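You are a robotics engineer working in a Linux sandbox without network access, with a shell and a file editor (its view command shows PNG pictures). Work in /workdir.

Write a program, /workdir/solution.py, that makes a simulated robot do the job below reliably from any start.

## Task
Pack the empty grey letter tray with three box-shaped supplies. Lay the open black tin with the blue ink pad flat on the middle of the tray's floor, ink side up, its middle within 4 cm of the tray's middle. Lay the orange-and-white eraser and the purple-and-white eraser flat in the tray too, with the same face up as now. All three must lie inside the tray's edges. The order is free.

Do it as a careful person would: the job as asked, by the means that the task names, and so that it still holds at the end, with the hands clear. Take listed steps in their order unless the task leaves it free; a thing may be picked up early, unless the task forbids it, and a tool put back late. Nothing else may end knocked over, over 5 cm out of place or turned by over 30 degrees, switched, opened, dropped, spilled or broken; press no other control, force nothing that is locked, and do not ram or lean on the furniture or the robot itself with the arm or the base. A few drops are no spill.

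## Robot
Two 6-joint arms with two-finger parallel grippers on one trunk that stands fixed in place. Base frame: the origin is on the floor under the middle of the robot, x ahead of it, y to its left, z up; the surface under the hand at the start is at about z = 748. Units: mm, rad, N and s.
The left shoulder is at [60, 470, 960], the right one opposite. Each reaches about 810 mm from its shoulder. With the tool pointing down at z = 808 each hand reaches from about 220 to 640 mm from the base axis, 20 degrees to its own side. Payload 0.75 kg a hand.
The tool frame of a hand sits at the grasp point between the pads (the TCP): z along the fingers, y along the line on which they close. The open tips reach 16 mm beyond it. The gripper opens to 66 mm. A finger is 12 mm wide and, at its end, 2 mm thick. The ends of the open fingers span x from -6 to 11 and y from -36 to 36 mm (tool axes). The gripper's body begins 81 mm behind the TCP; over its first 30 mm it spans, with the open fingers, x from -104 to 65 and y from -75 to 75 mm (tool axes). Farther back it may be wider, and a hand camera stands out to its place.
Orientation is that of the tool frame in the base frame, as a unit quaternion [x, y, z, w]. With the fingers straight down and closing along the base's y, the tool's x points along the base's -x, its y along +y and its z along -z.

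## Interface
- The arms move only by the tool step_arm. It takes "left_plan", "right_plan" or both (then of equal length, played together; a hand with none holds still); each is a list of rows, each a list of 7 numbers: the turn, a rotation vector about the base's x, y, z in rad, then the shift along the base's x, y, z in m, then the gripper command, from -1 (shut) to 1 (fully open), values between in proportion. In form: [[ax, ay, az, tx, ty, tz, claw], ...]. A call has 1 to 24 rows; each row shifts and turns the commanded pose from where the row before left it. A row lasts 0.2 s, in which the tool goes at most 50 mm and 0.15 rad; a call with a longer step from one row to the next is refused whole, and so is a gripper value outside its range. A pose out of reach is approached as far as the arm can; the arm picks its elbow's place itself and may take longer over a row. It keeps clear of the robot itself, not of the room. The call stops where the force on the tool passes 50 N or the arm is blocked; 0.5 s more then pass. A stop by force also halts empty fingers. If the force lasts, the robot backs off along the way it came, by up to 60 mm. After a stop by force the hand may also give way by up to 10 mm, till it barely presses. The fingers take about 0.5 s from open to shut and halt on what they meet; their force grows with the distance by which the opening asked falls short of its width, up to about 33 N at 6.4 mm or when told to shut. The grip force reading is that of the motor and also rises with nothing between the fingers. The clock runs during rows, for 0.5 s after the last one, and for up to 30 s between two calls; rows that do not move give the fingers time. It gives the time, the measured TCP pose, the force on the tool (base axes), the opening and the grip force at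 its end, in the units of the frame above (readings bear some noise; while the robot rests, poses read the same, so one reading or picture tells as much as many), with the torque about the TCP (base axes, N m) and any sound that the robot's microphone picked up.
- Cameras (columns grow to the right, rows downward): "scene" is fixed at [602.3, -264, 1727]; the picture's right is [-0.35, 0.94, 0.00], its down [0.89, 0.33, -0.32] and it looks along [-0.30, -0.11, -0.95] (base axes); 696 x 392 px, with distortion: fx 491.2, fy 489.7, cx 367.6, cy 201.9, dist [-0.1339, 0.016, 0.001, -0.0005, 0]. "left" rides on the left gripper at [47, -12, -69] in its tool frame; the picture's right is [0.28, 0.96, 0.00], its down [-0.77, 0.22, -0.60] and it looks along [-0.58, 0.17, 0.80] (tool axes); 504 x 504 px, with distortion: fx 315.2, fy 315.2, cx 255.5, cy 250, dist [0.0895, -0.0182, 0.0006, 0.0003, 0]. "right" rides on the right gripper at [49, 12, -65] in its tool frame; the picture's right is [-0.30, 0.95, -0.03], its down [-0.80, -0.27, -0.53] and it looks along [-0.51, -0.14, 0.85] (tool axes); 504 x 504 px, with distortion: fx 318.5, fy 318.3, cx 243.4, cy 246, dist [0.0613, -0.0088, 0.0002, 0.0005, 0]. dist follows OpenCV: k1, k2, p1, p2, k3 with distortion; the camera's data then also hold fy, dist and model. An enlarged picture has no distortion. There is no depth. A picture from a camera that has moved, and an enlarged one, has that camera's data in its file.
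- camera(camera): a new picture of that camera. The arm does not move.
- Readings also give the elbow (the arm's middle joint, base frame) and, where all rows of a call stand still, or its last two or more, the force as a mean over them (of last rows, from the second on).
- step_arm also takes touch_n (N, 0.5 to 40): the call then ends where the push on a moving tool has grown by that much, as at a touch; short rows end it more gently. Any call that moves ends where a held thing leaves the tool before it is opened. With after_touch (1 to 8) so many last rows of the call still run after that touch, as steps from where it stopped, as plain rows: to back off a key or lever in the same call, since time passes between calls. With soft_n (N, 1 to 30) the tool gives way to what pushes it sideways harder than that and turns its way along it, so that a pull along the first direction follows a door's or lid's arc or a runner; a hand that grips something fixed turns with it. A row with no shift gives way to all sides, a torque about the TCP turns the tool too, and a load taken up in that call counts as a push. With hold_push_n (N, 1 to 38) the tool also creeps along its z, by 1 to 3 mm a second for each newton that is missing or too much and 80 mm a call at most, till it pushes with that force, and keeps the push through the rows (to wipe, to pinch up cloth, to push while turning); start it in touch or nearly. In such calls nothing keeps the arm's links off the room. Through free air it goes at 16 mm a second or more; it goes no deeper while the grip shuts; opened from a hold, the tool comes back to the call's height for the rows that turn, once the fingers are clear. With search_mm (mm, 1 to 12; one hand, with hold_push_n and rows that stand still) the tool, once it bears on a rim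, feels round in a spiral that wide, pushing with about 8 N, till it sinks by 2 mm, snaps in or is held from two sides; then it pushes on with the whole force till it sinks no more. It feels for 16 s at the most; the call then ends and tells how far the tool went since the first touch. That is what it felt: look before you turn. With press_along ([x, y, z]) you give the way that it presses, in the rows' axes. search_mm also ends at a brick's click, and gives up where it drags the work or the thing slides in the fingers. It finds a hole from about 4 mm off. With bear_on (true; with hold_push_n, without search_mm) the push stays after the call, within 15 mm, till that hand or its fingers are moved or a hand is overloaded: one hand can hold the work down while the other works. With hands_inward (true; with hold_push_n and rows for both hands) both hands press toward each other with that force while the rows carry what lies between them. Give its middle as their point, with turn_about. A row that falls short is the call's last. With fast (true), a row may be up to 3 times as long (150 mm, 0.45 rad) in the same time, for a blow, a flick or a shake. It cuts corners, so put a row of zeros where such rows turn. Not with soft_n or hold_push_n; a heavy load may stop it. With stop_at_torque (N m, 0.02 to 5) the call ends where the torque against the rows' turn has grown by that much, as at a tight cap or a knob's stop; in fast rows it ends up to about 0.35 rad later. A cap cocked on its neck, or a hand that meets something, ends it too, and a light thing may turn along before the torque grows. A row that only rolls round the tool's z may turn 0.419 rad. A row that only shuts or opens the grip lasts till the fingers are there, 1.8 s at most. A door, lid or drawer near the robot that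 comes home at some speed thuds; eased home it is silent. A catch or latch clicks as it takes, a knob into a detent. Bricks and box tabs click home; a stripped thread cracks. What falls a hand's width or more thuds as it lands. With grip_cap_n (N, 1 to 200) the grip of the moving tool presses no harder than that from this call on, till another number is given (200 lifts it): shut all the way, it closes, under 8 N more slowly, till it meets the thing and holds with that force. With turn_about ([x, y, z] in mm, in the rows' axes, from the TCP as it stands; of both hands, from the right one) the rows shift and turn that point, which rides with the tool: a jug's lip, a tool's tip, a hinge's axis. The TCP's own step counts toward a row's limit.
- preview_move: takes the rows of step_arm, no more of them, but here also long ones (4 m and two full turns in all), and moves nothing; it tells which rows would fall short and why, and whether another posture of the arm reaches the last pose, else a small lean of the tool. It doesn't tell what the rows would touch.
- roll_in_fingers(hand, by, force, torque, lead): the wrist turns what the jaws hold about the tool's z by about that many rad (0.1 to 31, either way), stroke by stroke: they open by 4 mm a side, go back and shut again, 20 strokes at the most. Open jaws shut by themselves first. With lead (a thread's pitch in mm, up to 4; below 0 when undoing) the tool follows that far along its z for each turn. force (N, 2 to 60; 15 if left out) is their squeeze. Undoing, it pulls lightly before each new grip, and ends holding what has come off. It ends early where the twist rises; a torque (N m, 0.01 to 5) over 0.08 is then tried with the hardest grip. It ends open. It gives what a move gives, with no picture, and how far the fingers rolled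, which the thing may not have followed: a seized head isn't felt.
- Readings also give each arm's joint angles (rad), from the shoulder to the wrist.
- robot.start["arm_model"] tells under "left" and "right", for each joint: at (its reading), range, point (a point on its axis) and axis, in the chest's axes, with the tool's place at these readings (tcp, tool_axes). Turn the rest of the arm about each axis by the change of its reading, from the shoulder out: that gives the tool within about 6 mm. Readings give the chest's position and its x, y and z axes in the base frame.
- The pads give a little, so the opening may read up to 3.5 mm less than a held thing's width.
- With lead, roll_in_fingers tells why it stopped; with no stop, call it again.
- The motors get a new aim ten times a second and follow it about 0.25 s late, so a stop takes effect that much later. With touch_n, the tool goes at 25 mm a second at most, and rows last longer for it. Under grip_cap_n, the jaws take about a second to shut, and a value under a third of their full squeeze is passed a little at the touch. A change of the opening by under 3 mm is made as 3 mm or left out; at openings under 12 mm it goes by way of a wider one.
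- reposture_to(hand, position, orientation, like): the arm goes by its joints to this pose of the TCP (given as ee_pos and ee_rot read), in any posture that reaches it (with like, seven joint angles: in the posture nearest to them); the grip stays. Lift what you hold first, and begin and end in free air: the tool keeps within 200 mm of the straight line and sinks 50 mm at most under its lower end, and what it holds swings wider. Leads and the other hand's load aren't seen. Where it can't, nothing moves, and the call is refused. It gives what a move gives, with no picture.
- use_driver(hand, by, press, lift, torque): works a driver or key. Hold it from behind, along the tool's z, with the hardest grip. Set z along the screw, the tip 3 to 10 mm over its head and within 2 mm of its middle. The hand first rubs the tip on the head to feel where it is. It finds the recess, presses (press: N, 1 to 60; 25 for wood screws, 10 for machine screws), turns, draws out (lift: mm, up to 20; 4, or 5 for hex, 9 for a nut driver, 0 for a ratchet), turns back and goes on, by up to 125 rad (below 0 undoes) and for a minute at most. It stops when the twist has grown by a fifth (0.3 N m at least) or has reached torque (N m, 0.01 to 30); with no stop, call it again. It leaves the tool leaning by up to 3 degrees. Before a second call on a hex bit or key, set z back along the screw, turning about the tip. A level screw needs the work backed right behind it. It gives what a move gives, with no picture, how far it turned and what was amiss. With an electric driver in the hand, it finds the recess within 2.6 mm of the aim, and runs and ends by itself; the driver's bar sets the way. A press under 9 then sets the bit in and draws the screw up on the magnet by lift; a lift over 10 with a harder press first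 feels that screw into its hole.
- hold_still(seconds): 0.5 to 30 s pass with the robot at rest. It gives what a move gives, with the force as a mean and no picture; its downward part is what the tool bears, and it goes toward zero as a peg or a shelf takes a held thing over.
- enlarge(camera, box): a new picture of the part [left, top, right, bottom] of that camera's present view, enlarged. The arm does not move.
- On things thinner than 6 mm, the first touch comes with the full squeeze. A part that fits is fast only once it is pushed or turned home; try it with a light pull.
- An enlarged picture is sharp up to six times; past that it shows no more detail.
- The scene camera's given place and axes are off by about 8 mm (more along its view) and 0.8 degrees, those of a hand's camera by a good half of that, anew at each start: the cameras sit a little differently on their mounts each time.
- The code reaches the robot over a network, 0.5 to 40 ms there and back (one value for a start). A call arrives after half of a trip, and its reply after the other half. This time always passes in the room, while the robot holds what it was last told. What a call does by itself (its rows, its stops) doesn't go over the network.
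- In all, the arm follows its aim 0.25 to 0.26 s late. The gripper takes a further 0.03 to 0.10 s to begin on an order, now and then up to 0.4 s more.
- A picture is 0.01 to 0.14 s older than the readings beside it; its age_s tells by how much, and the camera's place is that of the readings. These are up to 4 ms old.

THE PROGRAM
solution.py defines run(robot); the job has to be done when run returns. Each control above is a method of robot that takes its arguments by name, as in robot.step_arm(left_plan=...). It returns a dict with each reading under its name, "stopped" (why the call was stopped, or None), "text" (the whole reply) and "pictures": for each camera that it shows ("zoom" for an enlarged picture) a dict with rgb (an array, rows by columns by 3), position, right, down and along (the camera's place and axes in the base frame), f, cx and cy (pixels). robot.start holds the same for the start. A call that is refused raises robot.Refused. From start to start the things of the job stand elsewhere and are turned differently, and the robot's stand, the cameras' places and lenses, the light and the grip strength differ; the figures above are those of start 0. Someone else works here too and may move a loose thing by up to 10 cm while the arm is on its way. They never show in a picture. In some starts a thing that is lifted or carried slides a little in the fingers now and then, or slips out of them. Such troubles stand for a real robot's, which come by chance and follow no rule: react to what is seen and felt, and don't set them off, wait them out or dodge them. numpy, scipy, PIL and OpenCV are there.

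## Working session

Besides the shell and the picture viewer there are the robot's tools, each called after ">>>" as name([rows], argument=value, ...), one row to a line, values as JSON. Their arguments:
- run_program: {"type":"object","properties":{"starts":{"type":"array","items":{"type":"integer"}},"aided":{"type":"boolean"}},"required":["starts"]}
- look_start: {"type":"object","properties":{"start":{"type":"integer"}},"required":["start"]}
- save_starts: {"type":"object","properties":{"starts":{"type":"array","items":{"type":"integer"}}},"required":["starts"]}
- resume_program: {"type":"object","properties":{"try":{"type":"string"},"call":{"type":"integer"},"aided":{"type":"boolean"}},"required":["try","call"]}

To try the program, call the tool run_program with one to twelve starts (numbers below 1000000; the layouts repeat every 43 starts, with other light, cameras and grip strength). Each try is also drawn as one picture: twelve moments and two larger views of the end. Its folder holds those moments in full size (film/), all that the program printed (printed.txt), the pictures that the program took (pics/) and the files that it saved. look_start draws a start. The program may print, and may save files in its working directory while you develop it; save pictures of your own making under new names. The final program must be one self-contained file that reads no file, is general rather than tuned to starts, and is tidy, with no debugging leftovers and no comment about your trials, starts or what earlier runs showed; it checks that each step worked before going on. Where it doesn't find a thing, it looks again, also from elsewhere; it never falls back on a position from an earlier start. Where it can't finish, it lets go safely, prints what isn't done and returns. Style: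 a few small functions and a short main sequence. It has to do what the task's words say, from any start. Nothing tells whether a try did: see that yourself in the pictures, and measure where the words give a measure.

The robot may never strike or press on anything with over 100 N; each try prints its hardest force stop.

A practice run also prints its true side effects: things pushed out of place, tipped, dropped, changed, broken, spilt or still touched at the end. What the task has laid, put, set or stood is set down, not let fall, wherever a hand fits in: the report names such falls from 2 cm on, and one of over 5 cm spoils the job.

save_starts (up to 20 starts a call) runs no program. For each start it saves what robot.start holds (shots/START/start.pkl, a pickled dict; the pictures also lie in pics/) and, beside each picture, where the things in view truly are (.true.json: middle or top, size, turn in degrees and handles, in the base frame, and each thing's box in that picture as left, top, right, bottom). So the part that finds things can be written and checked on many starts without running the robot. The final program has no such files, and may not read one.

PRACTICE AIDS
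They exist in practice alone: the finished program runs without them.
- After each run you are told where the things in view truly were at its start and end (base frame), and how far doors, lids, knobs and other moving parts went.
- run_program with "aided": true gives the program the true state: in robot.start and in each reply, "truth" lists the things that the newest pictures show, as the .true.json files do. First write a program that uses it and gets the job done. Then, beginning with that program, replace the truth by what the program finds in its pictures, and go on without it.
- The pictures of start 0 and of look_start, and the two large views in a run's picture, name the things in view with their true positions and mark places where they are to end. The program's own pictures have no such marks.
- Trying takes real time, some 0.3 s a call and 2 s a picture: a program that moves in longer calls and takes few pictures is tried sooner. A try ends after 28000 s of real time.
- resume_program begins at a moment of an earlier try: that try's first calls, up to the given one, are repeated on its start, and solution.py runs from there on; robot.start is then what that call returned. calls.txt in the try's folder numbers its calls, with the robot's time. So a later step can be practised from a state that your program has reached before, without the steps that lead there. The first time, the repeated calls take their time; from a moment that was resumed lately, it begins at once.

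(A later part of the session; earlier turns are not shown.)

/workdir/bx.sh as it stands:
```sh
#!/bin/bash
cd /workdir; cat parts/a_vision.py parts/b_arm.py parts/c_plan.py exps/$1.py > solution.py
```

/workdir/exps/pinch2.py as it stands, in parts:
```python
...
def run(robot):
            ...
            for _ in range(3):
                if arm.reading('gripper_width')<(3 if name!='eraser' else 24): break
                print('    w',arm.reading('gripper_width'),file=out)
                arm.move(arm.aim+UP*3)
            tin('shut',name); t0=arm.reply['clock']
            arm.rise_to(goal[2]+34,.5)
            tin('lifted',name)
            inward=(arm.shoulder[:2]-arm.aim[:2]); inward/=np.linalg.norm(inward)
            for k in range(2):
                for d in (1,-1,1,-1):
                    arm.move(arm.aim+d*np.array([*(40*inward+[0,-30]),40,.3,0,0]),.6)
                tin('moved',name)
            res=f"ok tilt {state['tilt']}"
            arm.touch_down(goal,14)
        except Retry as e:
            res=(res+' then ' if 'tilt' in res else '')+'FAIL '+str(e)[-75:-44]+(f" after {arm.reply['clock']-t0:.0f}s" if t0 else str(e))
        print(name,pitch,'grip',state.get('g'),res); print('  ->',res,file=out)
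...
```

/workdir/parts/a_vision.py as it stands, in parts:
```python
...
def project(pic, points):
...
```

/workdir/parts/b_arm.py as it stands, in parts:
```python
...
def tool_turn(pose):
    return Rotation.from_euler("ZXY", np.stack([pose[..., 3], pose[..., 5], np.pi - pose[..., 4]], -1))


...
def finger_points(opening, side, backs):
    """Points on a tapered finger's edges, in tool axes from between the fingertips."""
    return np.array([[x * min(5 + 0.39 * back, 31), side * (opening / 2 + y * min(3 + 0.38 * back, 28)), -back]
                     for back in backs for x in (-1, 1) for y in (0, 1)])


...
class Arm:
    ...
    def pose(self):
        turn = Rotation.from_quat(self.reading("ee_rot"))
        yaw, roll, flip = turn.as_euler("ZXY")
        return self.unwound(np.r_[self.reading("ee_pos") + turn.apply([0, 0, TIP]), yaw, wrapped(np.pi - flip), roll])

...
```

>>> run_program(starts=[9,44,87,130,17,60,103,16,59,102], aided=true)

```text
start 9: the program ran to its end; ended at 111 s after 123 calls; force stops 0; side effects: none; picture: runs/012_start9/film.png
truly, at the start (base frame, mm): ink pad middle [438.0, -248.0, 754.0], turned -54.0 degrees; out tray top [521.0, 50.0, 750.0], turned -102.0 degrees; eraser middle [389.0, 270.0, 752.0], turned 95.0 degrees; eraser middle [612.0, -151.0, 752.0], turned 66.0 degrees; out tray middle [521.0, 50.0, 779.0], turned -102.0 degrees
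truly, at the end (base frame, mm): ink pad middle [354.0, -234.0, 755.0], turned -58.0 degrees; out tray top [521.0, 50.0, 750.0], turned -102.0 degrees; eraser middle [389.0, 270.0, 752.0], turned 95.0 degrees; eraser middle [612.0, -151.0, 752.0], turned 66.0 degrees; out tray middle [521.0, 50.0, 779.0], turned -102.0 degrees
ink pad 0 grip 25.7 ok tilt 0
ink pad 18 grip 33.3 FAIL ): the held thing left the tool after 4s
ink pad 32 grip 32.7 ok tilt 3
eraser 12 grip 0.0 FAIL unreachable

start 44: the program ran to its end; ended at 135 s after 135 calls; force stops 0; side effects: ink pad was dropped, not set down; ink pad was let fall 6 cm into its place; picture: runs/012_start44/film.png
truly, at the start (base frame, mm): ink pad middle [412.0, -399.0, 758.0], turned -143.0 degrees; out tray top [366.0, -71.0, 754.0], turned 1.0 degrees; eraser middle [591.0, -344.0, 756.0], turned 174.0 degrees; eraser middle [490.0, 167.0, 756.0], turned -34.0 degrees; out tray middle [366.0, -71.0, 783.0], turned 1.0 degrees
truly, at the end (base frame, mm): ink pad middle [330.0, -461.0, 759.0], turned -143.0 degrees; out tray top [366.0, -71.0, 754.0], turned 1.0 degrees; eraser middle [592.0, -344.0, 756.0], turned 170.0 degrees; eraser middle [490.0, 167.0, 756.0], turned -34.0 degrees; out tray middle [366.0, -71.0, 783.0], turned 1.0 degrees; window monitor plus button middle [967.0, -361.0, 867.0], slid to -0.0 (shut 0.0, open 2.0); window monitor minus button middle [968.0, -340.0, 867.0], slid to -0.0 (shut 0.0, open 2.0); window monitor input button middle [966.0, -382.0, 867.0], slid to -0.0 (shut 0.0, open 2.0); window monitor power button middle [965.0, -403.0, 867.0], slid to -0.0 (shut 0.0, open 2.0); keyboard middle [617.0, -730.0, 763.0], turned -109.0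 degrees
truly, parts that move: window monitor plus button slides from 0 (shut) to 2 (open) mm: -0 at the start, -0 to -0 on the way, -0 at the end; window monitor input button slides from 0 (shut) to 2 (open) mm: -0 at the start, -0 to -0 on the way, -0 at the end; window monitor minus button slides from 0 (shut) to 2 (open) mm: -0 at the start, -0 to -0 on the way, -0 at the end; window monitor power button slides from 0 (shut) to 2 (open) mm: -0 at the start, -0 to -0 on the way, -0 at the end
ink pad 0 grip 22.0 FAIL ): the held thing left the tool after 4s
ink pad 18 grip 22.1 ok tilt 4
ink pad 32 grip 21.6 FAIL ): the held thing left the tool after 4s
eraser 12 grip 22.1 ok tilt 1

start 87: the program ran to its end; ended at 169 s after 177 calls; force stops 0; side effects: none; picture: runs/012_start87/film.png
truly, at the start (base frame, mm): ink pad middle [412.0, -400.0, 758.0], turned -143.0 degrees; out tray top [366.0, -71.0, 754.0], turned 1.0 degrees; eraser middle [591.0, -344.0, 756.0], turned 174.0 degrees; eraser middle [490.0, 166.0, 756.0], turned -34.0 degrees; out tray middle [366.0, -71.0, 783.0], turned 1.0 degrees
truly, at the end (base frame, mm): ink pad middle [468.0, -388.0, 759.0], turned -162.0 degrees; out tray top [366.0, -71.0, 754.0], turned 1.0 degrees; eraser middle [592.0, -343.0, 756.0], turned 171.0 degrees; eraser middle [490.0, 166.0, 756.0], turned -34.0 degrees; out tray middle [366.0, -71.0, 783.0], turned 1.0 degrees; window monitor plus button middle [967.0, -362.0, 867.0], slid to -0.0 (shut 0.0, open 2.0); window monitor minus button middle [968.0, -341.0, 867.0], slid to -0.0 (shut 0.0, open 2.0); window monitor input button middle [966.0, -383.0, 867.0], slid to -0.0 (shut 0.0, open 2.0); window monitor power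 button middle [965.0, -404.0, 867.0], slid to -0.0 (shut 0.0, open 2.0); keyboard middle [616.0, -730.0, 763.0], turned -109.0 degrees
truly, parts that move: window monitor plus button slides from 0 (shut) to 2 (open) mm: -0 at the start, -0 to -0 on the way, -0 at the end; window monitor input button slides from 0 (shut) to 2 (open) mm: -0 at the start, -0 to -0 on the way, -0 at the end; window monitor minus button slides from 0 (shut) to 2 (open) mm: -0 at the start, -0 to -0 on the way, -0 at the end; window monitor power button slides from 0 (shut) to 2 (open) mm: -0 at the start, -0 to -0 on the way, -0 at the end
ink pad 0 grip 32.8 ok tilt 0
ink pad 18 grip 33.4 ok tilt 3
ink pad 32 grip 32.4 ok tilt 3
eraser 12 grip 32.6 ok tilt 1

start 130: the program ran to its end; ended at 119 s after 139 calls; force stops 0; side effects: ink pad was dropped, not set down; ink pad was let fall 7 cm into its place; picture: runs/012_start130/film.png
truly, at the start (base frame, mm): ink pad middle [412.0, -400.0, 758.0], turned -143.0 degrees; out tray top [366.0, -71.0, 754.0], turned 1.0 degrees; eraser middle [591.0, -344.0, 756.0], turned 174.0 degrees; eraser middle [490.0, 166.0, 756.0], turned -34.0 degrees; out tray middle [366.0, -71.0, 783.0], turned 1.0 degrees
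truly, at the end (base frame, mm): ink pad middle [373.0, -462.0, 759.0], turned -143.0 degrees; out tray top [366.0, -71.0, 754.0], turned 1.0 degrees; eraser middle [590.0, -344.0, 756.0], turned 168.0 degrees; eraser middle [490.0, 166.0, 756.0], turned -34.0 degrees; out tray middle [366.0, -71.0, 783.0], turned 1.0 degrees; window monitor plus button middle [967.0, -362.0, 867.0], slid to -0.0 (shut 0.0, open 2.0); window monitor minus button middle [968.0, -341.0, 867.0], slid to -0.0 (shut 0.0, open 2.0); window monitor input button middle [966.0, -383.0, 867.0], slid to -0.0 (shut 0.0, open 2.0); window monitor power button middle [965.0, -404.0, 867.0], slid to -0.0 (shut 0.0, open 2.0); keyboard middle [616.0, -730.0, 763.0], turned -109.0 degrees
truly, parts that move: window monitor plus button slides from 0 (shut) to 2 (open) mm: -0 at the start, -0 to -0 on the way, -0 at the end; window monitor input button slides from 0 (shut) to 2 (open) mm: -0 at the start, -0 to -0 on the way, -0 at the end; window monitor minus button slides from 0 (shut) to 2 (open) mm: -0 at the start, -0 to -0 on the way, -0 at the end; window monitor power button slides from 0 (shut) to 2 (open) mm: -0 at the start, -0 to -0 on the way, -0 at the end
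ink pad 0 grip 26.0 ok tilt 0
ink pad 18 grip 33.3 FAIL ): the held thing left the tool after 4s
ink pad 32 grip 32.5 FAIL ): the held thing left the tool after 4s
eraser 12 grip 33.1 ok tilt 2

start 17: the program ran to its end; ended at 161 s after 167 calls; force stops 0; side effects: none; picture: runs/012_start17/film.png
truly, at the start (base frame, mm): ink pad middle [399.0, -326.0, 757.0], turned 170.0 degrees; out tray top [469.0, -68.0, 753.0], turned -91.0 degrees; eraser middle [320.0, 213.0, 755.0], turned 145.0 degrees; eraser middle [557.0, -280.0, 755.0], turned -16.0 degrees; out tray middle [469.0, -68.0, 782.0], turned -91.0 degrees
truly, at the end (base frame, mm): ink pad middle [412.0, -328.0, 757.0], turned 171.0 degrees; out tray top [471.0, -61.0, 753.0], turned -91.0 degrees; eraser middle [320.0, 213.0, 755.0], turned 145.0 degrees; eraser middle [559.0, -284.0, 755.0], turned -15.0 degrees; out tray middle [471.0, -61.0, 782.0], turned -91.0 degrees
truly, parts that move: window monitor minus button slides from 0 (shut) to 2 (open) mm: -0 at the start, -0 to -0 on the way, -0 at the end
ink pad 0 grip 32.7 ok tilt 14
ink pad 18 grip 33.1 ok tilt 5
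ink pad 32 grip 24.6 ok tilt 0
eraser 12 grip 32.9 ok tilt 6

start 60: the program ran to its end; ended at 167 s after 173 calls; force stops 0; side effects: none; picture: runs/012_start60/film.png
truly, at the start (base frame, mm): ink pad middle [399.0, -326.0, 757.0], turned 170.0 degrees; out tray top [469.0, -68.0, 753.0], turned -91.0 degrees; eraser middle [320.0, 213.0, 755.0], turned 145.0 degrees; eraser middle [557.0, -280.0, 755.0], turned -16.0 degrees; out tray middle [469.0, -68.0, 782.0], turned -91.0 degrees
truly, at the end (base frame, mm): ink pad middle [427.0, -332.0, 757.0], turned 173.0 degrees; out tray top [472.0, -55.0, 753.0], turned -92.0 degrees; eraser middle [320.0, 213.0, 755.0], turned 145.0 degrees; eraser middle [558.0, -282.0, 755.0], turned -15.0 degrees; out tray middle [472.0, -55.0, 782.0], turned -92.0 degrees; window monitor minus button middle [946.0, -388.0, 865.0], slid to -0.0 (shut 0.0, open 2.0); window monitor plus button middle [943.0, -409.0, 865.0], slid to -0.0 (shut 0.0, open 2.0); window monitor input button middle [941.0, -430.0, 865.0], slid to -0.0 (shut 0.0, open 2.0); window monitor power button middle [938.0, -451.0, 865.0], slid to -0.0 (shut 0.0, open 2.0)
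truly, parts that move: window monitor minus button slides from 0 (shut) to 2 (open) mm: -0 at the start, -0 to -0 on the way, -0 at the end; window monitor plus button slides from 0 (shut) to 2 (open) mm: -0 at the start, -0 to -0 on the way, -0 at the end; window monitor input button slides from 0 (shut) to 2 (open) mm: -0 at the start, -0 to -0 on the way, -0 at the end; window monitor power button slides from 0 (shut) to 2 (open) mm: -0 at the start, -0 to -0 on the way, -0 at the end
ink pad 0 grip 32.9 ok tilt 4
ink pad 18 grip 32.9 ok tilt 4
ink pad 32 grip 25.1 ok tilt 0
eraser 12 grip 32.9 ok tilt 1

start 103: the program ran to its end; ended at 156 s after 167 calls; force stops 0; side effects: none; picture: runs/012_start103/film.png
truly, at the start (base frame, mm): ink pad middle [399.0, -326.0, 757.0], turned 170.0 degrees; out tray top [469.0, -68.0, 753.0], turned -91.0 degrees; eraser middle [320.0, 213.0, 755.0], turned 145.0 degrees; eraser middle [557.0, -280.0, 755.0], turned -17.0 degrees; out tray middle [469.0, -68.0, 782.0], turned -91.0 degrees
truly, at the end (base frame, mm): ink pad middle [415.0, -326.0, 757.0], turned 175.0 degrees; out tray top [476.0, -57.0, 753.0], turned -91.0 degrees; eraser middle [320.0, 213.0, 755.0], turned 145.0 degrees; eraser middle [529.0, -330.0, 755.0], turned -17.0 degrees; out tray middle [476.0, -57.0, 782.0], turned -91.0 degrees
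ink pad 0 grip 33.4 ok tilt 8
ink pad 18 grip 33.2 ok tilt 6
ink pad 32 grip 25.2 ok tilt 0
eraser 12 grip 26.3 ok tilt 0

start 16: the program ran to its end; ended at 123 s after 130 calls; force stops 0; side effects: ink pad was let fall 2 cm into its place; picture: runs/012_start16/film.png
truly, at the start (base frame, mm): ink pad middle [317.0, -318.0, 757.0], turned 66.0 degrees; out tray top [384.0, 33.0, 753.0], turned -175.0 degrees; eraser middle [303.0, 269.0, 755.0], turned -113.0 degrees; eraser middle [487.0, -304.0, 755.0], turned 68.0 degrees; out tray middle [384.0, 33.0, 781.0], turned -175.0 degrees
truly, at the end (base frame, mm): ink pad middle [285.0, -351.0, 757.0], turned 63.0 degrees; out tray top [384.0, 33.0, 753.0], turned -175.0 degrees; eraser middle [303.0, 269.0, 755.0], turned -113.0 degrees; eraser middle [489.0, -303.0, 755.0], turned 67.0 degrees; out tray middle [384.0, 33.0, 781.0], turned -175.0 degrees; keyboard middle [656.0, -615.0, 762.0], turned -128.0 degrees
ink pad 0 grip 24.0 FAIL ): the held thing left the tool after 3s
ink pad 18 grip 23.9 ok tilt 1
ink pad 32 grip 23.9 FAIL ): the held thing left the tool after 4s
eraser 12 grip 24.1 ok tilt 3

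start 59: the program ran to its end; ended at 184 s after 187 calls; force stops 0; side effects: none; picture: runs/012_start59/film.png
truly, at the start (base frame, mm): ink pad middle [318.0, -318.0, 757.0], turned 66.0 degrees; out tray top [384.0, 33.0, 753.0], turned -175.0 degrees; eraser middle [303.0, 269.0, 755.0], turned -113.0 degrees; eraser middle [487.0, -303.0, 755.0], turned 68.0 degrees; out tray middle [384.0, 33.0, 781.0], turned -175.0 degrees
truly, at the end (base frame, mm): ink pad middle [309.0, -402.0, 757.0], turned 60.0 degrees; out tray top [384.0, 33.0, 753.0], turned -175.0 degrees; eraser middle [303.0, 269.0, 755.0], turned -113.0 degrees; eraser middle [487.0, -303.0, 755.0], turned 67.0 degrees; out tray middle [384.0, 33.0, 781.0], turned -175.0 degrees; keyboard middle [656.0, -614.0, 762.0], turned -128.0 degrees
ink pad 0 grip 18.9 ok tilt 0
ink pad 18 grip 25.3 ok tilt 2
ink pad 32 grip 25.3 ok tilt 1
eraser 12 grip 25.0 ok tilt 0

start 102: the program ran to its end; ended at 171 s after 184 calls; force stops 0; side effects: none; picture: runs/012_start102/film.png
truly, at the start (base frame, mm): ink pad middle [317.0, -318.0, 757.0], turned 66.0 degrees; out tray top [384.0, 33.0, 753.0], turned -175.0 degrees; eraser middle [303.0, 269.0, 755.0], turned -113.0 degrees; eraser middle [487.0, -304.0, 755.0], turned 68.0 degrees; out tray middle [384.0, 33.0, 781.0], turned -175.0 degrees
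truly, at the end (base frame, mm): ink pad middle [311.0, -337.0, 757.0], turned 62.0 degrees; out tray top [384.0, 33.0, 753.0], turned -175.0 degrees; eraser middle [303.0, 269.0, 755.0], turned -113.0 degrees; eraser middle [488.0, -302.0, 755.0], turned 66.0 degrees; out tray middle [384.0, 33.0, 781.0], turned -175.0 degrees; keyboard middle [656.0, -615.0, 762.0], turned -128.0 degrees
ink pad 0 grip 32.9 ok tilt 1
ink pad 18 grip 33.0 ok tilt 13
ink pad 32 grip 33.4 ok tilt 1
eraser 12 grip 32.3 ok tilt 6
```

```bash
cd /workdir && for s in 9 44 130 16; do echo == $s; grep -v -E 'before|after' runs/012_start$s/log.txt | cut -c1-100; done
```

```text
== 9
ink pad pitch 0
    touch -2.2 lag 7.3 [-24.3  -9.3  14.7]
    w 11.8
    shut w 0.0 g 25.1 [151.   52.9] -0.3 dyaw 91 tilt 0 foot 747.0 Fz 8.9 t 15.3
    lifted w 0.0 g 25.2 [147.5  45.6] 36.3 dyaw 91 tilt 0 foot 747.0 Fz -9.0 t 17.3
    moved w 0.0 g 25.8 [148.7  52.3] 56.5 dyaw 91 tilt 0 foot 747.0 Fz 3.0 t 24.3
    moved w 0.0 g 25.7 [148.5  53.7] 57.0 dyaw 91 tilt 0 foot 747.0 Fz 2.9 t 31.4
  -> ok tilt 0
ink pad pitch 18
    touch -1.7 lag 7.8 [-10.3  -8.6  11.6]
    w 12.2
    shut w 2.2 g 33.1 [51.1 17.6] 3.1 dyaw 91 tilt 0 foot 747.0 Fz 10.3 t 59.4
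    lifted w 2.2 g 33.3 [50.7 17.4] 3.9 dyaw 92 tilt 3 foot 777.0 Fz -10.0 t 61.3
ink pad pitch 32
    touch -2.7 lag 9.3 [-11.   -5.9  12.9]
    w 11.8
    shut w 1.9 g 32.8 [50.8 20.7] 2.8 dyaw 91 tilt 0 foot 747.0 Fz 12.9 t 81.4
    lifted w 1.9 g 33.0 [51.  21.2] 3.6 dyaw 92 tilt 3 foot 776.0 Fz -9.6 t 83.2
    moved w 1.9 g 32.7 [50.7 20.3] 6.2 dyaw 91 tilt 3 foot 795.0 Fz 4.5 t 90.2
    moved w 1.9 g 32.7 [51.2 20.5] 6.0 dyaw 91 tilt 3 foot 793.0 Fz 1.4 t 97.2
  -> ok tilt 3
eraser pitch 12
  -> FAIL unreachable
== 44
ink pad pitch 0
    touch 1.2 lag 8.2 [-7.6  1.1 18.3]
    w 18.4
    w 10.2
    w 9.8
    w 9.3
    shut w 8.2 g 21.4 [51.8 19.1] 4.6 dyaw 91 tilt 0 foot 750.0 Fz 0.5 t 25.8
    lifted w 2.2 g 22.0 [53.9 19.5] 5.2 dyaw 96 tilt 2 foot 780.0 Fz -11.6 t 27.5
ink pad pitch 18
    touch 0.8 lag 7.8 [ 2.2 -2.8 21.7]
    w 15.1
    w 6.5
    w 5.5
    w 4.5
    shut w 2.2 g 22.2 [54.1 21.7] 5.0 dyaw 96 tilt 0 foot 751.0 Fz -0.1 t 53.0
    lifted w 2.2 g 22.2 [55.  22.5] 6.0 dyaw 96 tilt 2 foot 779.0 Fz -11.8 t 54.8
    moved w 2.2 g 22.2 [54.2 21.9] 8.3 dyaw 95 tilt 3 foot 782.0 Fz 4.0 t 61.8
    moved w 2.2 g 22.1 [54.2 23.1] 8.8 dyaw 96 tilt 4 foot 783.0 Fz 4.6 t 68.7
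  -> ok tilt 4
ink pad pitch 32
    touch -0.0 lag 7.0 [-15.8   1.8  22.3]
    w 14.5
    shut w 2.2 g 22.2 [54.5 19.6] 5.7 dyaw 95 tilt 0 foot 751.0 Fz 18.0 t 91.7
    lifted w 2.1 g 21.6 [55.1 18.7] 8.8 dyaw 95 tilt 3 foot 778.0 Fz -11.2 t 93.4
eraser pitch 12
    touch 1.8 lag 3.8 [-7.7 -1.9 11.5]
    shut w 21.6 g 21.9 [-0.1  0.4] 2.2 dyaw -178 tilt 0 foot 751.0 Fz 4.3 t 109.7
    lifted w 21.6 g 21.8 [ 0. -0.] 2.6 dyaw -178 tilt 2 foot 779.0 Fz -9.1 t 111.6
    moved w 21.1 g 21.9 [0.2 0.5] 2.2 dyaw -176 tilt 1 foot 805.0 Fz 1.0 t 118.6
    moved w 21.1 g 22.1 [-0.3  0.2] 2.6 dyaw -176 tilt 1 foot 803.0 Fz 1.3 t 125.6
  -> ok tilt 1
== 130
ink pad pitch 0
    touch -1.6 lag 10.4 [-0.3 -0.9 24. ]
    w 13.9
    shut w 0.0 g 25.6 [129.   -0.9] -0.5 dyaw 91 tilt 0 foot 751.0 Fz 29.2 t 15.5
    lifted w 0.0 g 26.0 [129.3  -6.6] 35.4 dyaw 91 tilt 0 foot 751.0 Fz -11.0 t 17.1
    moved w 0.0 g 26.3 [127.7  -3.4] 45.9 dyaw 91 tilt 0 foot 751.0 Fz 3.8 t 24.0
    moved w 0.0 g 26.0 [125.6  -4.2] 46.5 dyaw 91 tilt 0 foot 751.0 Fz 3.9 t 31.1
  -> ok tilt 0
ink pad pitch 18
    touch -0.7 lag 8.8 [-1.1 -0.4 12.8]
    w 11.9
    shut w 2.0 g 32.7 [55.5 21.7] 4.2 dyaw 95 tilt 0 foot 751.0 Fz 13.9 t 55.8
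    lifted w 2.0 g 33.3 [54.6 21.8] 6.8 dyaw 96 tilt 3 foot 776.0 Fz -9.5 t 57.4
ink pad pitch 32
    touch -0.4 lag 9.1 [ 0.9 -2.  11.7]
    w 11.6
    shut w 2.0 g 33.5 [55.1 19.2] 5.2 dyaw 93 tilt 0 foot 751.0 Fz 12.0 t 75.2
    lifted w 2.0 g 32.5 [55.  18.9] 8.1 dyaw 95 tilt 3 foot 779.0 Fz -9.4 t 76.8
eraser pitch 12
    touch 2.1 lag 9.1 [-1.2  1.  14. ]
    shut w 20.7 g 32.6 [ 0.2 -0.4] 1.3 dyaw -173 tilt 2 foot 751.0 Fz 14.5 t 93.9
    lifted w 20.7 g 32.9 [ 1.2 -0.3] 1.9 dyaw -174 tilt 2 foot 779.0 Fz -8.5 t 95.7
    moved w 20.7 g 33.2 [-0.   0.4] 2.0 dyaw -174 tilt 3 foot 803.0 Fz 1.7 t 102.6
    moved w 20.7 g 33.1 [ 0.3 -0.1] 1.2 dyaw -174 tilt 2 foot 802.0 Fz 1.6 t 109.4
  -> ok tilt 2
== 16
ink pad pitch 0
    touch 0.8 lag 10.3 [-4.9 -5.  19.6]
    w 12.2
    shut w 2.3 g 24.0 [55.7 21. ] 3.7 dyaw -88 tilt 0 foot 749.0 Fz 11.4 t 15.0
ink pad pitch 18
    touch -1.1 lag 5.9 [-13.2  -7.4  16.8]
    w 11.9
    shut w 2.6 g 23.9 [53.4 21.6] 3.4 dyaw -89 tilt 0 foot 749.0 Fz 10.8 t 36.7
    lifted w 2.3 g 23.8 [53.6 20.7] 4.0 dyaw -88 tilt 1 foot 781.0 Fz -10.9 t 38.5
    moved w 2.3 g 24.2 [53.7 20. ] 5.7 dyaw -88 tilt 2 foot 792.0 Fz 3.9 t 45.5
    moved w 2.3 g 23.9 [53.4 21.3] 5.0 dyaw -87 tilt 1 foot 791.0 Fz 4.4 t 52.5
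  -> ok tilt 1
ink pad pitch 32
    touch -1.9 lag 5.1 [-10.4  -4.8  16.6]
    w 11.9
    shut w 2.3 g 23.8 [-54.4  19.8] 4.2 dyaw -89 tilt 0 foot 749.0 Fz 15.0 t 78.0
    lifted w 2.3 g 23.9 [-54.7  19.7] 6.0 dyaw -88 tilt 2 foot 781.0 Fz -10.8 t 79.7
eraser pitch 12
    touch -0.3 lag 4.2 [-3.1 -1.1 11. ]
    shut w 20.9 g 23.7 [-0.3 -1.1] 0.6 dyaw 1 tilt 1 foot 749.0 Fz 5.8 t 96.7
    lifted w 20.9 g 24.6 [-0.8 -0.5] 1.2 dyaw 1 tilt 4 foot 781.0 Fz -7.9 t 98.4
    moved w 20.9 g 23.9 [-0.4 -0.7] 0.9 dyaw 1 tilt 1 foot 802.0 Fz 1.5 t 105.4
    moved w 20.9 g 24.1 [-0.7 -0.8] 2.9 dyaw 1 tilt 3 foot 798.0 Fz 0.4 t 112.6
  -> ok tilt 3
```

```bash
cd /workdir && sed -e "s/V=\[('ink pad',S,0).*/E=('eraser',(0,0,0,0),12); V=[E,E,E,E,('ink pad',S,0),('ink pad',S,18),('ink pad',S,18),('ink pad',S,0)]; last='eraser'; pl=np.array([*er['centre'][:2],desk,np.radians(er['yaw'])])/" -e "s/        if name=='eraser': pl=.*/        if name!=last: pl=home.copy(); last=name/" -e "s/for k in range(2):/for k in range(1):/" exps/pinch2.py > exps/pinch3.py && ./bx.sh pinch3
```

```text
(no output)
```

>>> run_program(starts=[44,130,16,87], aided=true)

```text
start 44: the program ran to its end; ended at 297 s after 319 calls; force stops 0; side effects: none; picture: runs/013_start44/film.png
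truly, at the start (base frame, mm): ink pad middle [412.0, -399.0, 758.0], turned -143.0 degrees; out tray top [366.0, -71.0, 754.0], turned 1.0 degrees; eraser middle [591.0, -344.0, 756.0], turned 174.0 degrees; eraser middle [490.0, 167.0, 756.0], turned -34.0 degrees; out tray middle [366.0, -71.0, 783.0], turned 1.0 degrees
truly, at the end (base frame, mm): ink pad middle [475.0, -392.0, 759.0], turned -169.0 degrees; out tray top [366.0, -71.0, 754.0], turned 1.0 degrees; eraser middle [584.0, -346.0, 756.0], turned 169.0 degrees; eraser middle [490.0, 167.0, 756.0], turned -34.0 degrees; out tray middle [366.0, -71.0, 783.0], turned 1.0 degrees; keyboard middle [617.0, -730.0, 763.0], turned -109.0 degrees
truly, parts that move: window monitor plus button slides from 0 (shut) to 2 (open) mm: -0 at the start, -0 to -0 on the way, -0 at the end; window monitor minus button slides from 0 (shut) to 2 (open) mm: -0 at the start, -0 to -0 on the way, -0 at the end; window monitor input button slides from 0 (shut) to 2 (open) mm: -0 at the start, -0 to -0 on the way, -0 at the end; window monitor power button slides from 0 (shut) to 2 (open) mm: -0 at the start, -0 to -0 on the way, -0 at the end
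eraser 12 grip 22.4 ok tilt 3
eraser 12 grip 21.9 FAIL ): the held thing left the tool after 2s
eraser 12 grip 22.1 ok tilt 2
eraser 12 grip 21.4 ok tilt 1
ink pad 0 grip 22.4 ok tilt 2
ink pad 18 grip 22.1 ok tilt 3
ink pad 18 grip 22.3 ok tilt 3
ink pad 0 grip 21.8 ok tilt 1

start 130: the program ran to its end; ended at 249 s after 278 calls; force stops 0; side effects: none; picture: runs/013_start130/film.png
truly, at the start (base frame, mm): ink pad middle [412.0, -400.0, 758.0], turned -143.0 degrees; out tray top [366.0, -71.0, 754.0], turned 1.0 degrees; eraser middle [591.0, -344.0, 756.0], turned 174.0 degrees; eraser middle [490.0, 166.0, 756.0], turned -34.0 degrees; out tray middle [366.0, -71.0, 783.0], turned 1.0 degrees
truly, at the end (base frame, mm): ink pad middle [462.0, -397.0, 759.0], turned -168.0 degrees; out tray top [366.0, -71.0, 754.0], turned 1.0 degrees; eraser middle [598.0, -345.0, 756.0], turned 161.0 degrees; eraser middle [490.0, 166.0, 756.0], turned -34.0 degrees; out tray middle [366.0, -71.0, 783.0], turned 1.0 degrees; keyboard middle [616.0, -730.0, 763.0], turned -109.0 degrees
truly, parts that move: window monitor plus button slides from 0 (shut) to 2 (open) mm: -0 at the start, -0 to -0 on the way, -0 at the end; window monitor minus button slides from 0 (shut) to 2 (open) mm: -0 at the start, -0 to -0 on the way, -0 at the end; window monitor input button slides from 0 (shut) to 2 (open) mm: -0 at the start, -0 to -0 on the way, -0 at the end; window monitor power button slides from 0 (shut) to 2 (open) mm: -0 at the start, -0 to -0 on the way, -0 at the end
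eraser 12 grip 33.0 ok tilt 1
eraser 12 grip 33.7 ok tilt 2
eraser 12 grip 32.9 ok tilt 1
eraser 12 grip 33.2 ok tilt 6
ink pad 0 grip 5.3 FAIL ): the held thing left the tool after 2s
ink pad 18 grip 33.3 ok tilt 2
ink pad 18 grip 33.0 ok tilt 2
ink pad 0 grip 33.0 ok tilt 0

start 16: the program ran to its end; ended at 281 s after 295 calls; force stops 0; side effects: none; picture: runs/013_start16/film.png
truly, at the start (base frame, mm): ink pad middle [317.0, -318.0, 757.0], turned 66.0 degrees; out tray top [384.0, 33.0, 753.0], turned -175.0 degrees; eraser middle [303.0, 269.0, 755.0], turned -113.0 degrees; eraser middle [487.0, -304.0, 755.0], turned 68.0 degrees; out tray middle [384.0, 33.0, 781.0], turned -175.0 degrees
truly, at the end (base frame, mm): ink pad middle [289.0, -353.0, 757.0], turned 60.0 degrees; out tray top [384.0, 33.0, 753.0], turned -175.0 degrees; eraser middle [303.0, 269.0, 755.0], turned -113.0 degrees; eraser middle [491.0, -298.0, 755.0], turned 64.0 degrees; out tray middle [384.0, 33.0, 781.0], turned -175.0 degrees
eraser 12 grip 24.1 ok tilt 5
eraser 12 grip 24.3 ok tilt 4
eraser 12 grip 24.1 ok tilt 0
eraser 12 grip 23.9 ok tilt 0
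ink pad 0 grip 23.5 FAIL ): the held thing left the tool after 2s
ink pad 18 grip 24.2 ok tilt 2
ink pad 18 grip 23.9 ok tilt 1
ink pad 0 grip 23.8 ok tilt 2

start 87: the program ran to its end; ended at 239 s after 276 calls; force stops 1, the hardest at 50 N; side effects: none; picture: runs/013_start87/film.png
truly, at the start (base frame, mm): ink pad middle [412.0, -400.0, 758.0], turned -143.0 degrees; out tray top [366.0, -71.0, 754.0], turned 1.0 degrees; eraser middle [591.0, -344.0, 756.0], turned 174.0 degrees; eraser middle [490.0, 166.0, 756.0], turned -34.0 degrees; out tray middle [366.0, -71.0, 783.0], turned 1.0 degrees
truly, at the end (base frame, mm): ink pad middle [474.0, -388.0, 759.0], turned -165.0 degrees; out tray top [366.0, -71.0, 754.0], turned 1.0 degrees; eraser middle [599.0, -342.0, 756.0], turned 164.0 degrees; eraser middle [490.0, 166.0, 756.0], turned -34.0 degrees; out tray middle [366.0, -71.0, 783.0], turned 1.0 degrees; keyboard middle [616.0, -730.0, 763.0], turned -109.0 degrees
truly, parts that move: window monitor plus button slides from 0 (shut) to 2 (open) mm: -0 at the start, -0 to -0 on the way, -0 at the end; window monitor minus button slides from 0 (shut) to 2 (open) mm: -0 at the start, -0 to -0 on the way, -0 at the end; window monitor input button slides from 0 (shut) to 2 (open) mm: -0 at the start, -0 to -0 on the way, -0 at the end; window monitor power button slides from 0 (shut) to 2 (open) mm: -0 at the start, -0 to -0 on the way, -0 at the end
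eraser 12 grip 33.1 ok tilt 2
eraser 12 grip 32.8 ok tilt 3
eraser 12 grip 33.3 ok tilt 0
eraser 12 grip 33.0 ok tilt 1
ink pad 0 grip 33.0 ok tilt 0
ink pad 18 grip 0.1 FAIL adings are from after the stop)stopped in row 1 (right hand): the force on the tool passed its limit at 50 N (the readings are from after the stop); the commanded pose is now the measured one
ink pad 18 grip 33.0 ok tilt 2
ink pad 0 grip 33.3 ok tilt 1
```

```bash
cd /workdir && for s in 44 130 16; do echo == $s; grep -v -E 'before|after|touch|^    w' runs/013_start$s/log.txt | cut -c1-80 | head -20; done
```

```text
== 44
eraser pitch 12
    shut w 21.4 g 21.8 [1.6 0.4] 1.8 dyaw -178 tilt 2 foot 750.0 Fz 7.5 t 11.9
    lifted w 21.3 g 21.4 [1.9 0.2] 1.5 dyaw -177 tilt 2 foot 783.0 Fz -9.6 t 13.
    moved w 21.0 g 22.4 [ 1.1 -0.2] 2.4 dyaw -175 tilt 3 foot 805.0 Fz 1.6 t 20.
  -> ok tilt 3
eraser pitch 12
    shut w 22.2 g 21.9 [ 0.3 -0. ] 3.1 dyaw -180 tilt 0 foot 750.0 Fz 6.5 t 41.1
eraser pitch 12
    shut w 21.1 g 22.5 [-0.5  0.1] 1.5 dyaw -176 tilt 1 foot 750.0 Fz 10.9 t 59.
    lifted w 21.1 g 21.9 [-0.7  0.5] 2.1 dyaw -176 tilt 2 foot 779.0 Fz -9.1 t 6
    moved w 21.1 g 22.1 [-0.9  0.1] 2.4 dyaw -176 tilt 2 foot 801.0 Fz 1.2 t 68.
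  -> ok tilt 2
eraser pitch 12
    shut w 22.2 g 22.4 [0.4 0.6] 2.4 dyaw 180 tilt 0 foot 751.0 Fz 4.8 t 90.7
    lifted w 21.9 g 22.8 [0.8 0.4] 2.4 dyaw -179 tilt 1 foot 781.0 Fz -8.8 t 92.
    moved w 21.8 g 21.4 [1.  0.8] 2.7 dyaw -179 tilt 1 foot 805.0 Fz 1.2 t 99.6
  -> ok tilt 1
ink pad pitch 0
    shut w 2.7 g 21.9 [54.3 19.6] 3.9 dyaw 96 tilt 0 foot 750.0 Fz -1.4 t 140.1
    lifted w 2.2 g 21.6 [53.9 20.8] 5.3 dyaw 96 tilt 1 foot 780.0 Fz -12.4 t 141
== 130
eraser pitch 12
    shut w 21.4 g 33.7 [2.2 0. ] 2.0 dyaw -178 tilt 1 foot 750.0 Fz 6.8 t 11.6
    lifted w 21.4 g 33.1 [2.3 0. ] 2.1 dyaw -178 tilt 2 foot 781.0 Fz -9.6 t 13.
    moved w 21.4 g 33.0 [2.1 0.8] 2.1 dyaw -178 tilt 1 foot 807.0 Fz 0.6 t 20.3
  -> ok tilt 1
eraser pitch 12
    shut w 20.7 g 33.5 [ 0.8 -0.5] 1.4 dyaw -175 tilt 2 foot 751.0 Fz 10.5 t 41.
    lifted w 20.7 g 33.0 [2.2 0.4] 1.9 dyaw -175 tilt 3 foot 780.0 Fz -9.1 t 43.
    moved w 20.7 g 33.7 [1.6 0.2] 1.5 dyaw -175 tilt 2 foot 805.0 Fz 0.9 t 50.1
  -> ok tilt 2
eraser pitch 12
    shut w 21.8 g 32.5 [ 1.2 -0.1] 2.8 dyaw 180 tilt 0 foot 750.0 Fz 5.7 t 69.7
    lifted w 21.8 g 33.9 [1.6 0.3] 2.6 dyaw -180 tilt 2 foot 782.0 Fz -9.7 t 71.
    moved w 21.8 g 32.9 [0.7 0.7] 2.6 dyaw -179 tilt 1 foot 807.0 Fz 0.6 t 78.4
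  -> ok tilt 1
eraser pitch 12
    shut w 21.8 g 33.1 [-0.6  0.3] 2.9 dyaw -179 tilt 1 foot 751.0 Fz 7.0 t 98.0
    lifted w 22.4 g 0.2 [0.5 0.2] 2.1 dyaw -178 tilt 2 foot 781.0 Fz -9.4 t 99.8
    moved w 20.7 g 33.2 [0.1 0.5] 10.4 dyaw -175 tilt 6 foot 796.0 Fz 1.4 t 106.
  -> ok tilt 6
== 16
eraser pitch 12
    shut w 21.2 g 24.6 [-1.4 -0.8] 1.3 dyaw -0 tilt 0 foot 749.0 Fz 4.0 t 13.4
    lifted w 21.2 g 24.0 [-1.4 -0.1] 2.3 dyaw -0 tilt 2 foot 780.0 Fz -8.7 t 15.
    moved w 20.9 g 24.1 [-1.3 -1. ] 5.0 dyaw 1 tilt 5 foot 795.0 Fz 1.7 t 22.2
  -> ok tilt 5
eraser pitch 12
    shut w 21.2 g 24.3 [0.1 0. ] 0.6 dyaw 1 tilt 0 foot 749.0 Fz 5.0 t 44.5
    lifted w 21.2 g 24.4 [-0.7 -0.2] 1.8 dyaw -0 tilt 4 foot 782.0 Fz -8.1 t 46.
    moved w 20.9 g 24.3 [-0.5 -0.4] 2.3 dyaw 1 tilt 4 foot 800.0 Fz 1.7 t 53.2
  -> ok tilt 4
eraser pitch 12
    shut w 21.2 g 23.8 [-2.4 -0.5] 1.2 dyaw 1 tilt 0 foot 749.0 Fz 6.0 t 75.2
    lifted w 21.2 g 23.7 [-2.7 -0.7] 1.5 dyaw 1 tilt 2 foot 781.0 Fz -9.3 t 76.9
    moved w 21.2 g 24.1 [-2.3 -0.5] 1.3 dyaw 1 tilt 0 foot 804.0 Fz 1.7 t 84.0
  -> ok tilt 0
eraser pitch 12
    shut w 21.2 g 23.6 [-0.6 -0.7] 0.9 dyaw 1 tilt 0 foot 749.0 Fz 3.3 t 107.4
    lifted w 21.2 g 23.7 [-1.   0.1] 1.6 dyaw -0 tilt 2 foot 781.0 Fz -8.3 t 109
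    moved w 21.2 g 23.9 [-1.1 -0.1] 2.0 dyaw -0 tilt 0 foot 801.0 Fz 2.0 t 116.2
  -> ok tilt 0
```

```bash
cd /workdir && cat > tf.py <<'EOF'
import pickle,sys
exec(''.join(open(f'parts/{n}.py').read() for n in('a_vision','b_arm')))
class R: pass
ims=[]
for s in map(int,sys.argv[1:]):
    r=R();r.start=pickle.load(open(f'shots/{s}/start.pkl','rb'))
    for h in('left','right'):
        a=Arm(r,h);p=r.start['pictures'][h];im=(255*(p['rgb']/255)**.5).astype(np.uint8);q=a.pose()
        print(s,h,np.round(tool_turn(q).inv().apply(p['position']-q[:3])),np.round(tool_turn(q).inv().apply(p['along']),2),p['f'],p['rgb'].shape)
        for side in(-1,1):
            uv=project(p,q[:3]+tool_turn(q).apply(finger_points(66,side,(0,30))))
            cv2.polylines(im,[cv2.convexHull(uv.astype(np.int32))],True,(255,0,0))
        ims.append(im[60:380])
cv2.imwrite('/tmp/b.png',cv2.resize(np.vstack([np.hstack(ims[i:i+4]) for i in range(0,len(ims),4)])[...,::-1],None,fx=.8,fy=.8,interpolation=cv2.INTER_AREA))
EOF
python tf.py 3 4 5 6 8 10
```

```text
3 left [ 49. -13. -85.] [-0.59  0.11  0.8 ] 353.9 (504, 504, 3)
3 right [ 48.  18. -82.] [-0.58 -0.2   0.79] 338.2 (504, 504, 3)
4 left [ 53.  -9. -85.] [-0.53  0.21  0.82] 300.1 (504, 504, 3)
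4 right [ 50.  19. -84.] [-0.57 -0.08  0.81] 314.7 (504, 504, 3)
5 left [ 55. -20. -85.] [-0.56  0.08  0.82] 366.2 (504, 504, 3)
5 right [ 53.  11. -82.] [-0.57 -0.17  0.8 ] 291.5 (504, 504, 3)
6 left [ 54. -20. -84.] [-0.52  0.08  0.85] 297.3 (504, 504, 3)
6 right [ 47.  10. -81.] [-0.6  -0.21  0.78] 336.9 (504, 504, 3)
8 left [ 50. -18. -84.] [-0.61  0.14  0.78] 302.9 (504, 504, 3)
8 right [ 56.  14. -86.] [-0.62 -0.19  0.76] 310.6 (504, 504, 3)
10 left [ 55. -19. -86.] [-0.63  0.11  0.77] 315.6 (504, 504, 3)
10 right [ 52.  15. -83.] [-0.59 -0.15  0.79] 386.1 (504, 504, 3)
```

View /tmp/b.png

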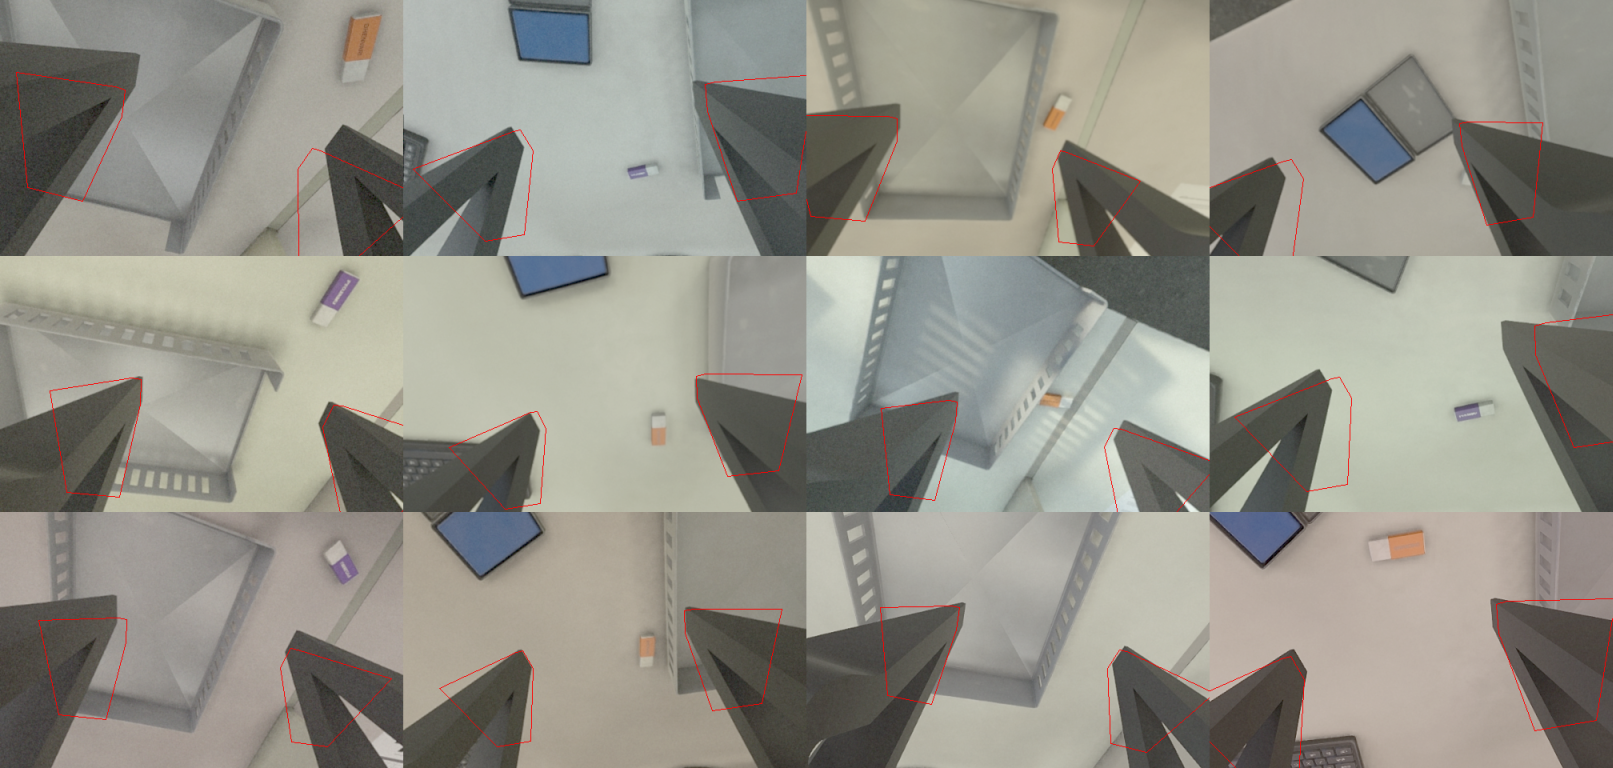

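```bash
cd /workdir && cat > fitfinger.py <<'EOF'
import pickle,sys
exec(''.join(open(f'parts/{n}.py').read() for n in('a_vision','b_arm')))
np.set_printoptions(suppress=True,precision=2,linewidth=200)
class R: pass
D=[]
for s in range(20):
    r=R();r.start=pickle.load(open(f'shots/{s}/start.pkl','rb'))
    for h in('left','right'):
        a=Arm(r,h);p=dict(r.start['pictures'][h]);q=a.pose();T=tool_turn(q).inv()
        p['position']=T.apply(p['position']-q[:3])
        for k in('right','down','along'):p[k]=T.apply(p[k])
        g=cv2.GaussianBlur(np.log(p['rgb'].mean(-1).astype(np.float32)+10),(0,0),1)
        th=(np.percentile(g,10)+np.percentile(g,75))/2-.1
        m=(g<th).astype(np.uint8);E=[];ok=True
        for side in(-1,1):
            tip=project(p,np.array([0,side*34,0.]));body=project(p,np.array([0,side*40,-25.]));d=(tip-body)/np.linalg.norm(tip-body)
            cs=[c[:,0] for c in cv2.findContours(m,cv2.RETR_EXTERNAL,cv2.CHAIN_APPROX_NONE)[0] if len(c)>300]
            c=min(cs,key=lambda c:np.linalg.norm(c-tip,axis=1).min())
            near=np.linalg.norm(c-tip,axis=1)<80
            i=np.argmax(np.where(near,c@d,-1e9))
            if np.linalg.norm(c[i]-tip)>60: ok=False
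            e=c[(i+np.arange(-90,90,3))%len(c)];e=e[(e.min(1)>3)&(e.max(1)<500)]
            E.append(e.astype(float))
        if ok:D.append((s,h,p,E))
def model(w,side):
    a0,a1,t0,b0,b1,t1,c0,c1,y0,z0=w
    P=np.array([[a0,0,0],[a1,0,0],[a0,t0,0],[a1,t0,0],[b0,0,-40],[b1,0,-40],[c0,t1,-40],[c1,t1,-40]])+[0,33+y0,z0]
    return P*[1,side,1]
def res(w,off,p,E):
    o=[]
    for side,e in zip((-1,1),E):
        H=cv2.convexHull(project(p,model(w,side)-off).astype(np.float32),returnPoints=False)[:,0]
        V=project(p,model(w,side)-off)[H];t=np.roll(V,-1,0)-V;n=np.c_[t[:,1],-t[:,0]];n/=np.linalg.norm(n,axis=1)[:,None]
        o.append((e@n.T-(V*n).sum(1)).max(1))
    return np.concatenate(o)
w=np.array([-5,5,2,-20,10,18,-20,10,0,0.])
for it in range(2):
    f=lambda x:np.concatenate([res(x[:10],x[10+3*i:13+3*i],d[2],d[3]) for i,d in enumerate(D)]+[x[10:]/4])
    S=np.zeros((len(f(np.r_[w,np.zeros(3*len(D))])),10+3*len(D)));S[:,:10]=1;k=0
    for i,d in enumerate(D):n=sum(map(len,d[3]));S[k:k+n,10+3*i:13+3*i]=1;k+=n
    S[k:,10:]=np.eye(3*len(D))
    x=least_squares(f,np.r_[w,np.zeros(3*len(D))],loss='soft_l1',jac_sparsity=S,max_nfev=150).x;w=x[:10];O=x[10:].reshape(-1,3)
    e=np.array([np.abs(res(w,o,d[2],d[3])).mean() for o,d in zip(O,D)]);print(len(D),w,O.mean(0),O.std(0),e)
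    if it==0:D=[d for d,v in zip(D,e) if v<1.5]
pickle.dump({(d[0],d[1]):o for d,o in zip(D,O)},open('/tmp/offs.pkl','wb'))
EOF
time python fitfinger.py
```

```text
35 [ -6.59   3.84   1.45 -14.67  10.    19.82 -20.    11.62   3.6    7.65] [-0.06 -0.45 -0.03] [3.15 3.55 4.07] [0.61 0.76 1.15 0.38 0.54 0.6  0.58 0.77 1.6  3.   1.06 1.35 1.28 0.63 1.08 0.54 0.46 0.69 0.67 0.58 0.88 0.58 0.88 0.78 0.41 1.13 0.67 0.54 0.99 0.97 0.72 0.66 4.44 0.68 0.6 ]
32 [ -6.94   3.56   1.51 -15.04  10.    20.25 -20.    11.15   3.94   8.8 ] [-0.05 -0.52  0.09] [3.18 3.68 4.24] [0.6  0.75 1.13 0.4  0.55 0.62 0.57 0.8  1.08 1.33 1.26 0.63 1.06 0.56 0.48 0.72 0.7  0.57 0.86 0.57 0.86 0.77 0.41 1.12 0.67 0.53 0.97 0.94 0.71 0.65 0.7  0.59]
real	0m6.834s
user	0m6.898s
sys	0m0.088s
```

```bash
cd /workdir && sed -i 's/+\[0,33+y0,z0\]/+[0,33,z0]/' fitfinger.py && python fitfinger.py | cut -c1-140 && sed -i 's/+\[0,33,z0\]/+[0,33+y0,0]/' fitfinger.py && python fitfinger.py | cut -c1-140 && sed -i 's/+\[0,33+y0,0\]/+[0,33,0]/' fitfinger.py && python fitfinger.py | cut -c1-140
```

```text
35 [ -1.46   7.94   1.34  -9.59  10.    19.58 -20.    15.74   0.    -1.26] [-0.63 -0.42  0.04] [2.73 3.26 3.64] [0.61 0.76 1.14 0.38 0.54 0.
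32 [  2.12  10.8   -2.02  -9.57  10.    18.38 -20.    18.36   0.    -5.96] [-0.24 -0.44  0.14] [2.55 3.49 3.56] [0.59 0.58 0.88 0.37 0.36 0.
35 [ -2.4    7.19   1.36 -10.52  10.    19.65 -20.    14.98   0.65   0.  ] [-0.53 -0.43 -0.33] [2.81 3.26 3.72] [0.61 0.76 1.14 0.38 0.54 0.
32 [ -3.23   6.44  -2.25 -15.25  10.    18.62 -20.    13.92   3.71   0.  ] [-0.09 -0.5  -2.59] [2.94 3.42 3.99] [0.56 0.56 0.87 0.38 0.34 0.
35 [ -1.46   7.94   1.35  -9.59  10.    19.58 -20.    15.75   0.     0.  ] [-0.62 -0.42  1.29] [2.73 3.26 3.64] [0.61 0.76 1.14 0.38 0.54 0.
32 [ -0.79   8.57   1.43  -8.95  10.    19.91 -20.    16.23   0.     0.  ] [-0.09 -0.46  1.13] [2.73 3.38 3.76] [0.6  0.75 1.13 0.39 0.55 0.
```

```bash
cd /workdir && grep -n -B8 -A3 'limit' runs/013_start87/log.txt | cut -c1-130; grep -n -B7 -A2 -i 'stop' runs/013_start87/calls.txt | cut -c1-260; head -3 runs/013_start87/calls.txt | cut -c1-200
```

```text
41-    lifted w 2.1 g 33.3 [53.7 21.1] 4.2 dyaw 96 tilt 1 foot 781.0 Fz -11.3 t 142.8
42-    moved w 2.1 g 33.0 [53.7 21.2] 4.6 dyaw 96 tilt 0 foot 794.0 Fz 3.0 t 149.7
43-  -> ok tilt 0
44-    after w 40.0 g 0.0 [69.1 20.2] 98.9 dyaw 96 tilt 0 foot 751.0 Fz -9.6 t 159.0
45-ink pad pitch 18
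46-    before w 40.0 g 0.1 [57.5 17.6] 115.4 dyaw 90 tilt 0 foot 751.0 Fz -1.3 t 160.3
47-    touch -0.3 lag 6.7 [-9.6  0.  15. ]
48-    w 12.2
49:  -> FAIL adings are from after the stop)stopped in row 1 (right hand): the force on the tool passed its limit at 50 N (the rea
50-    after w 40.0 g 0.0 [71.  17.9] 99.2 dyaw 94 tilt 0 foot 751.0 Fz -10.4 t 174.9
51-ink pad pitch 18
52-    before w 40.0 g 0.0 [55.9 21.4] 112.2 dyaw 90 tilt 0 foot 751.0 Fz -3.0 t 175.7
1 2.5 s step_arm
2 2.5 s camera
3 3.3 s step_arm
```

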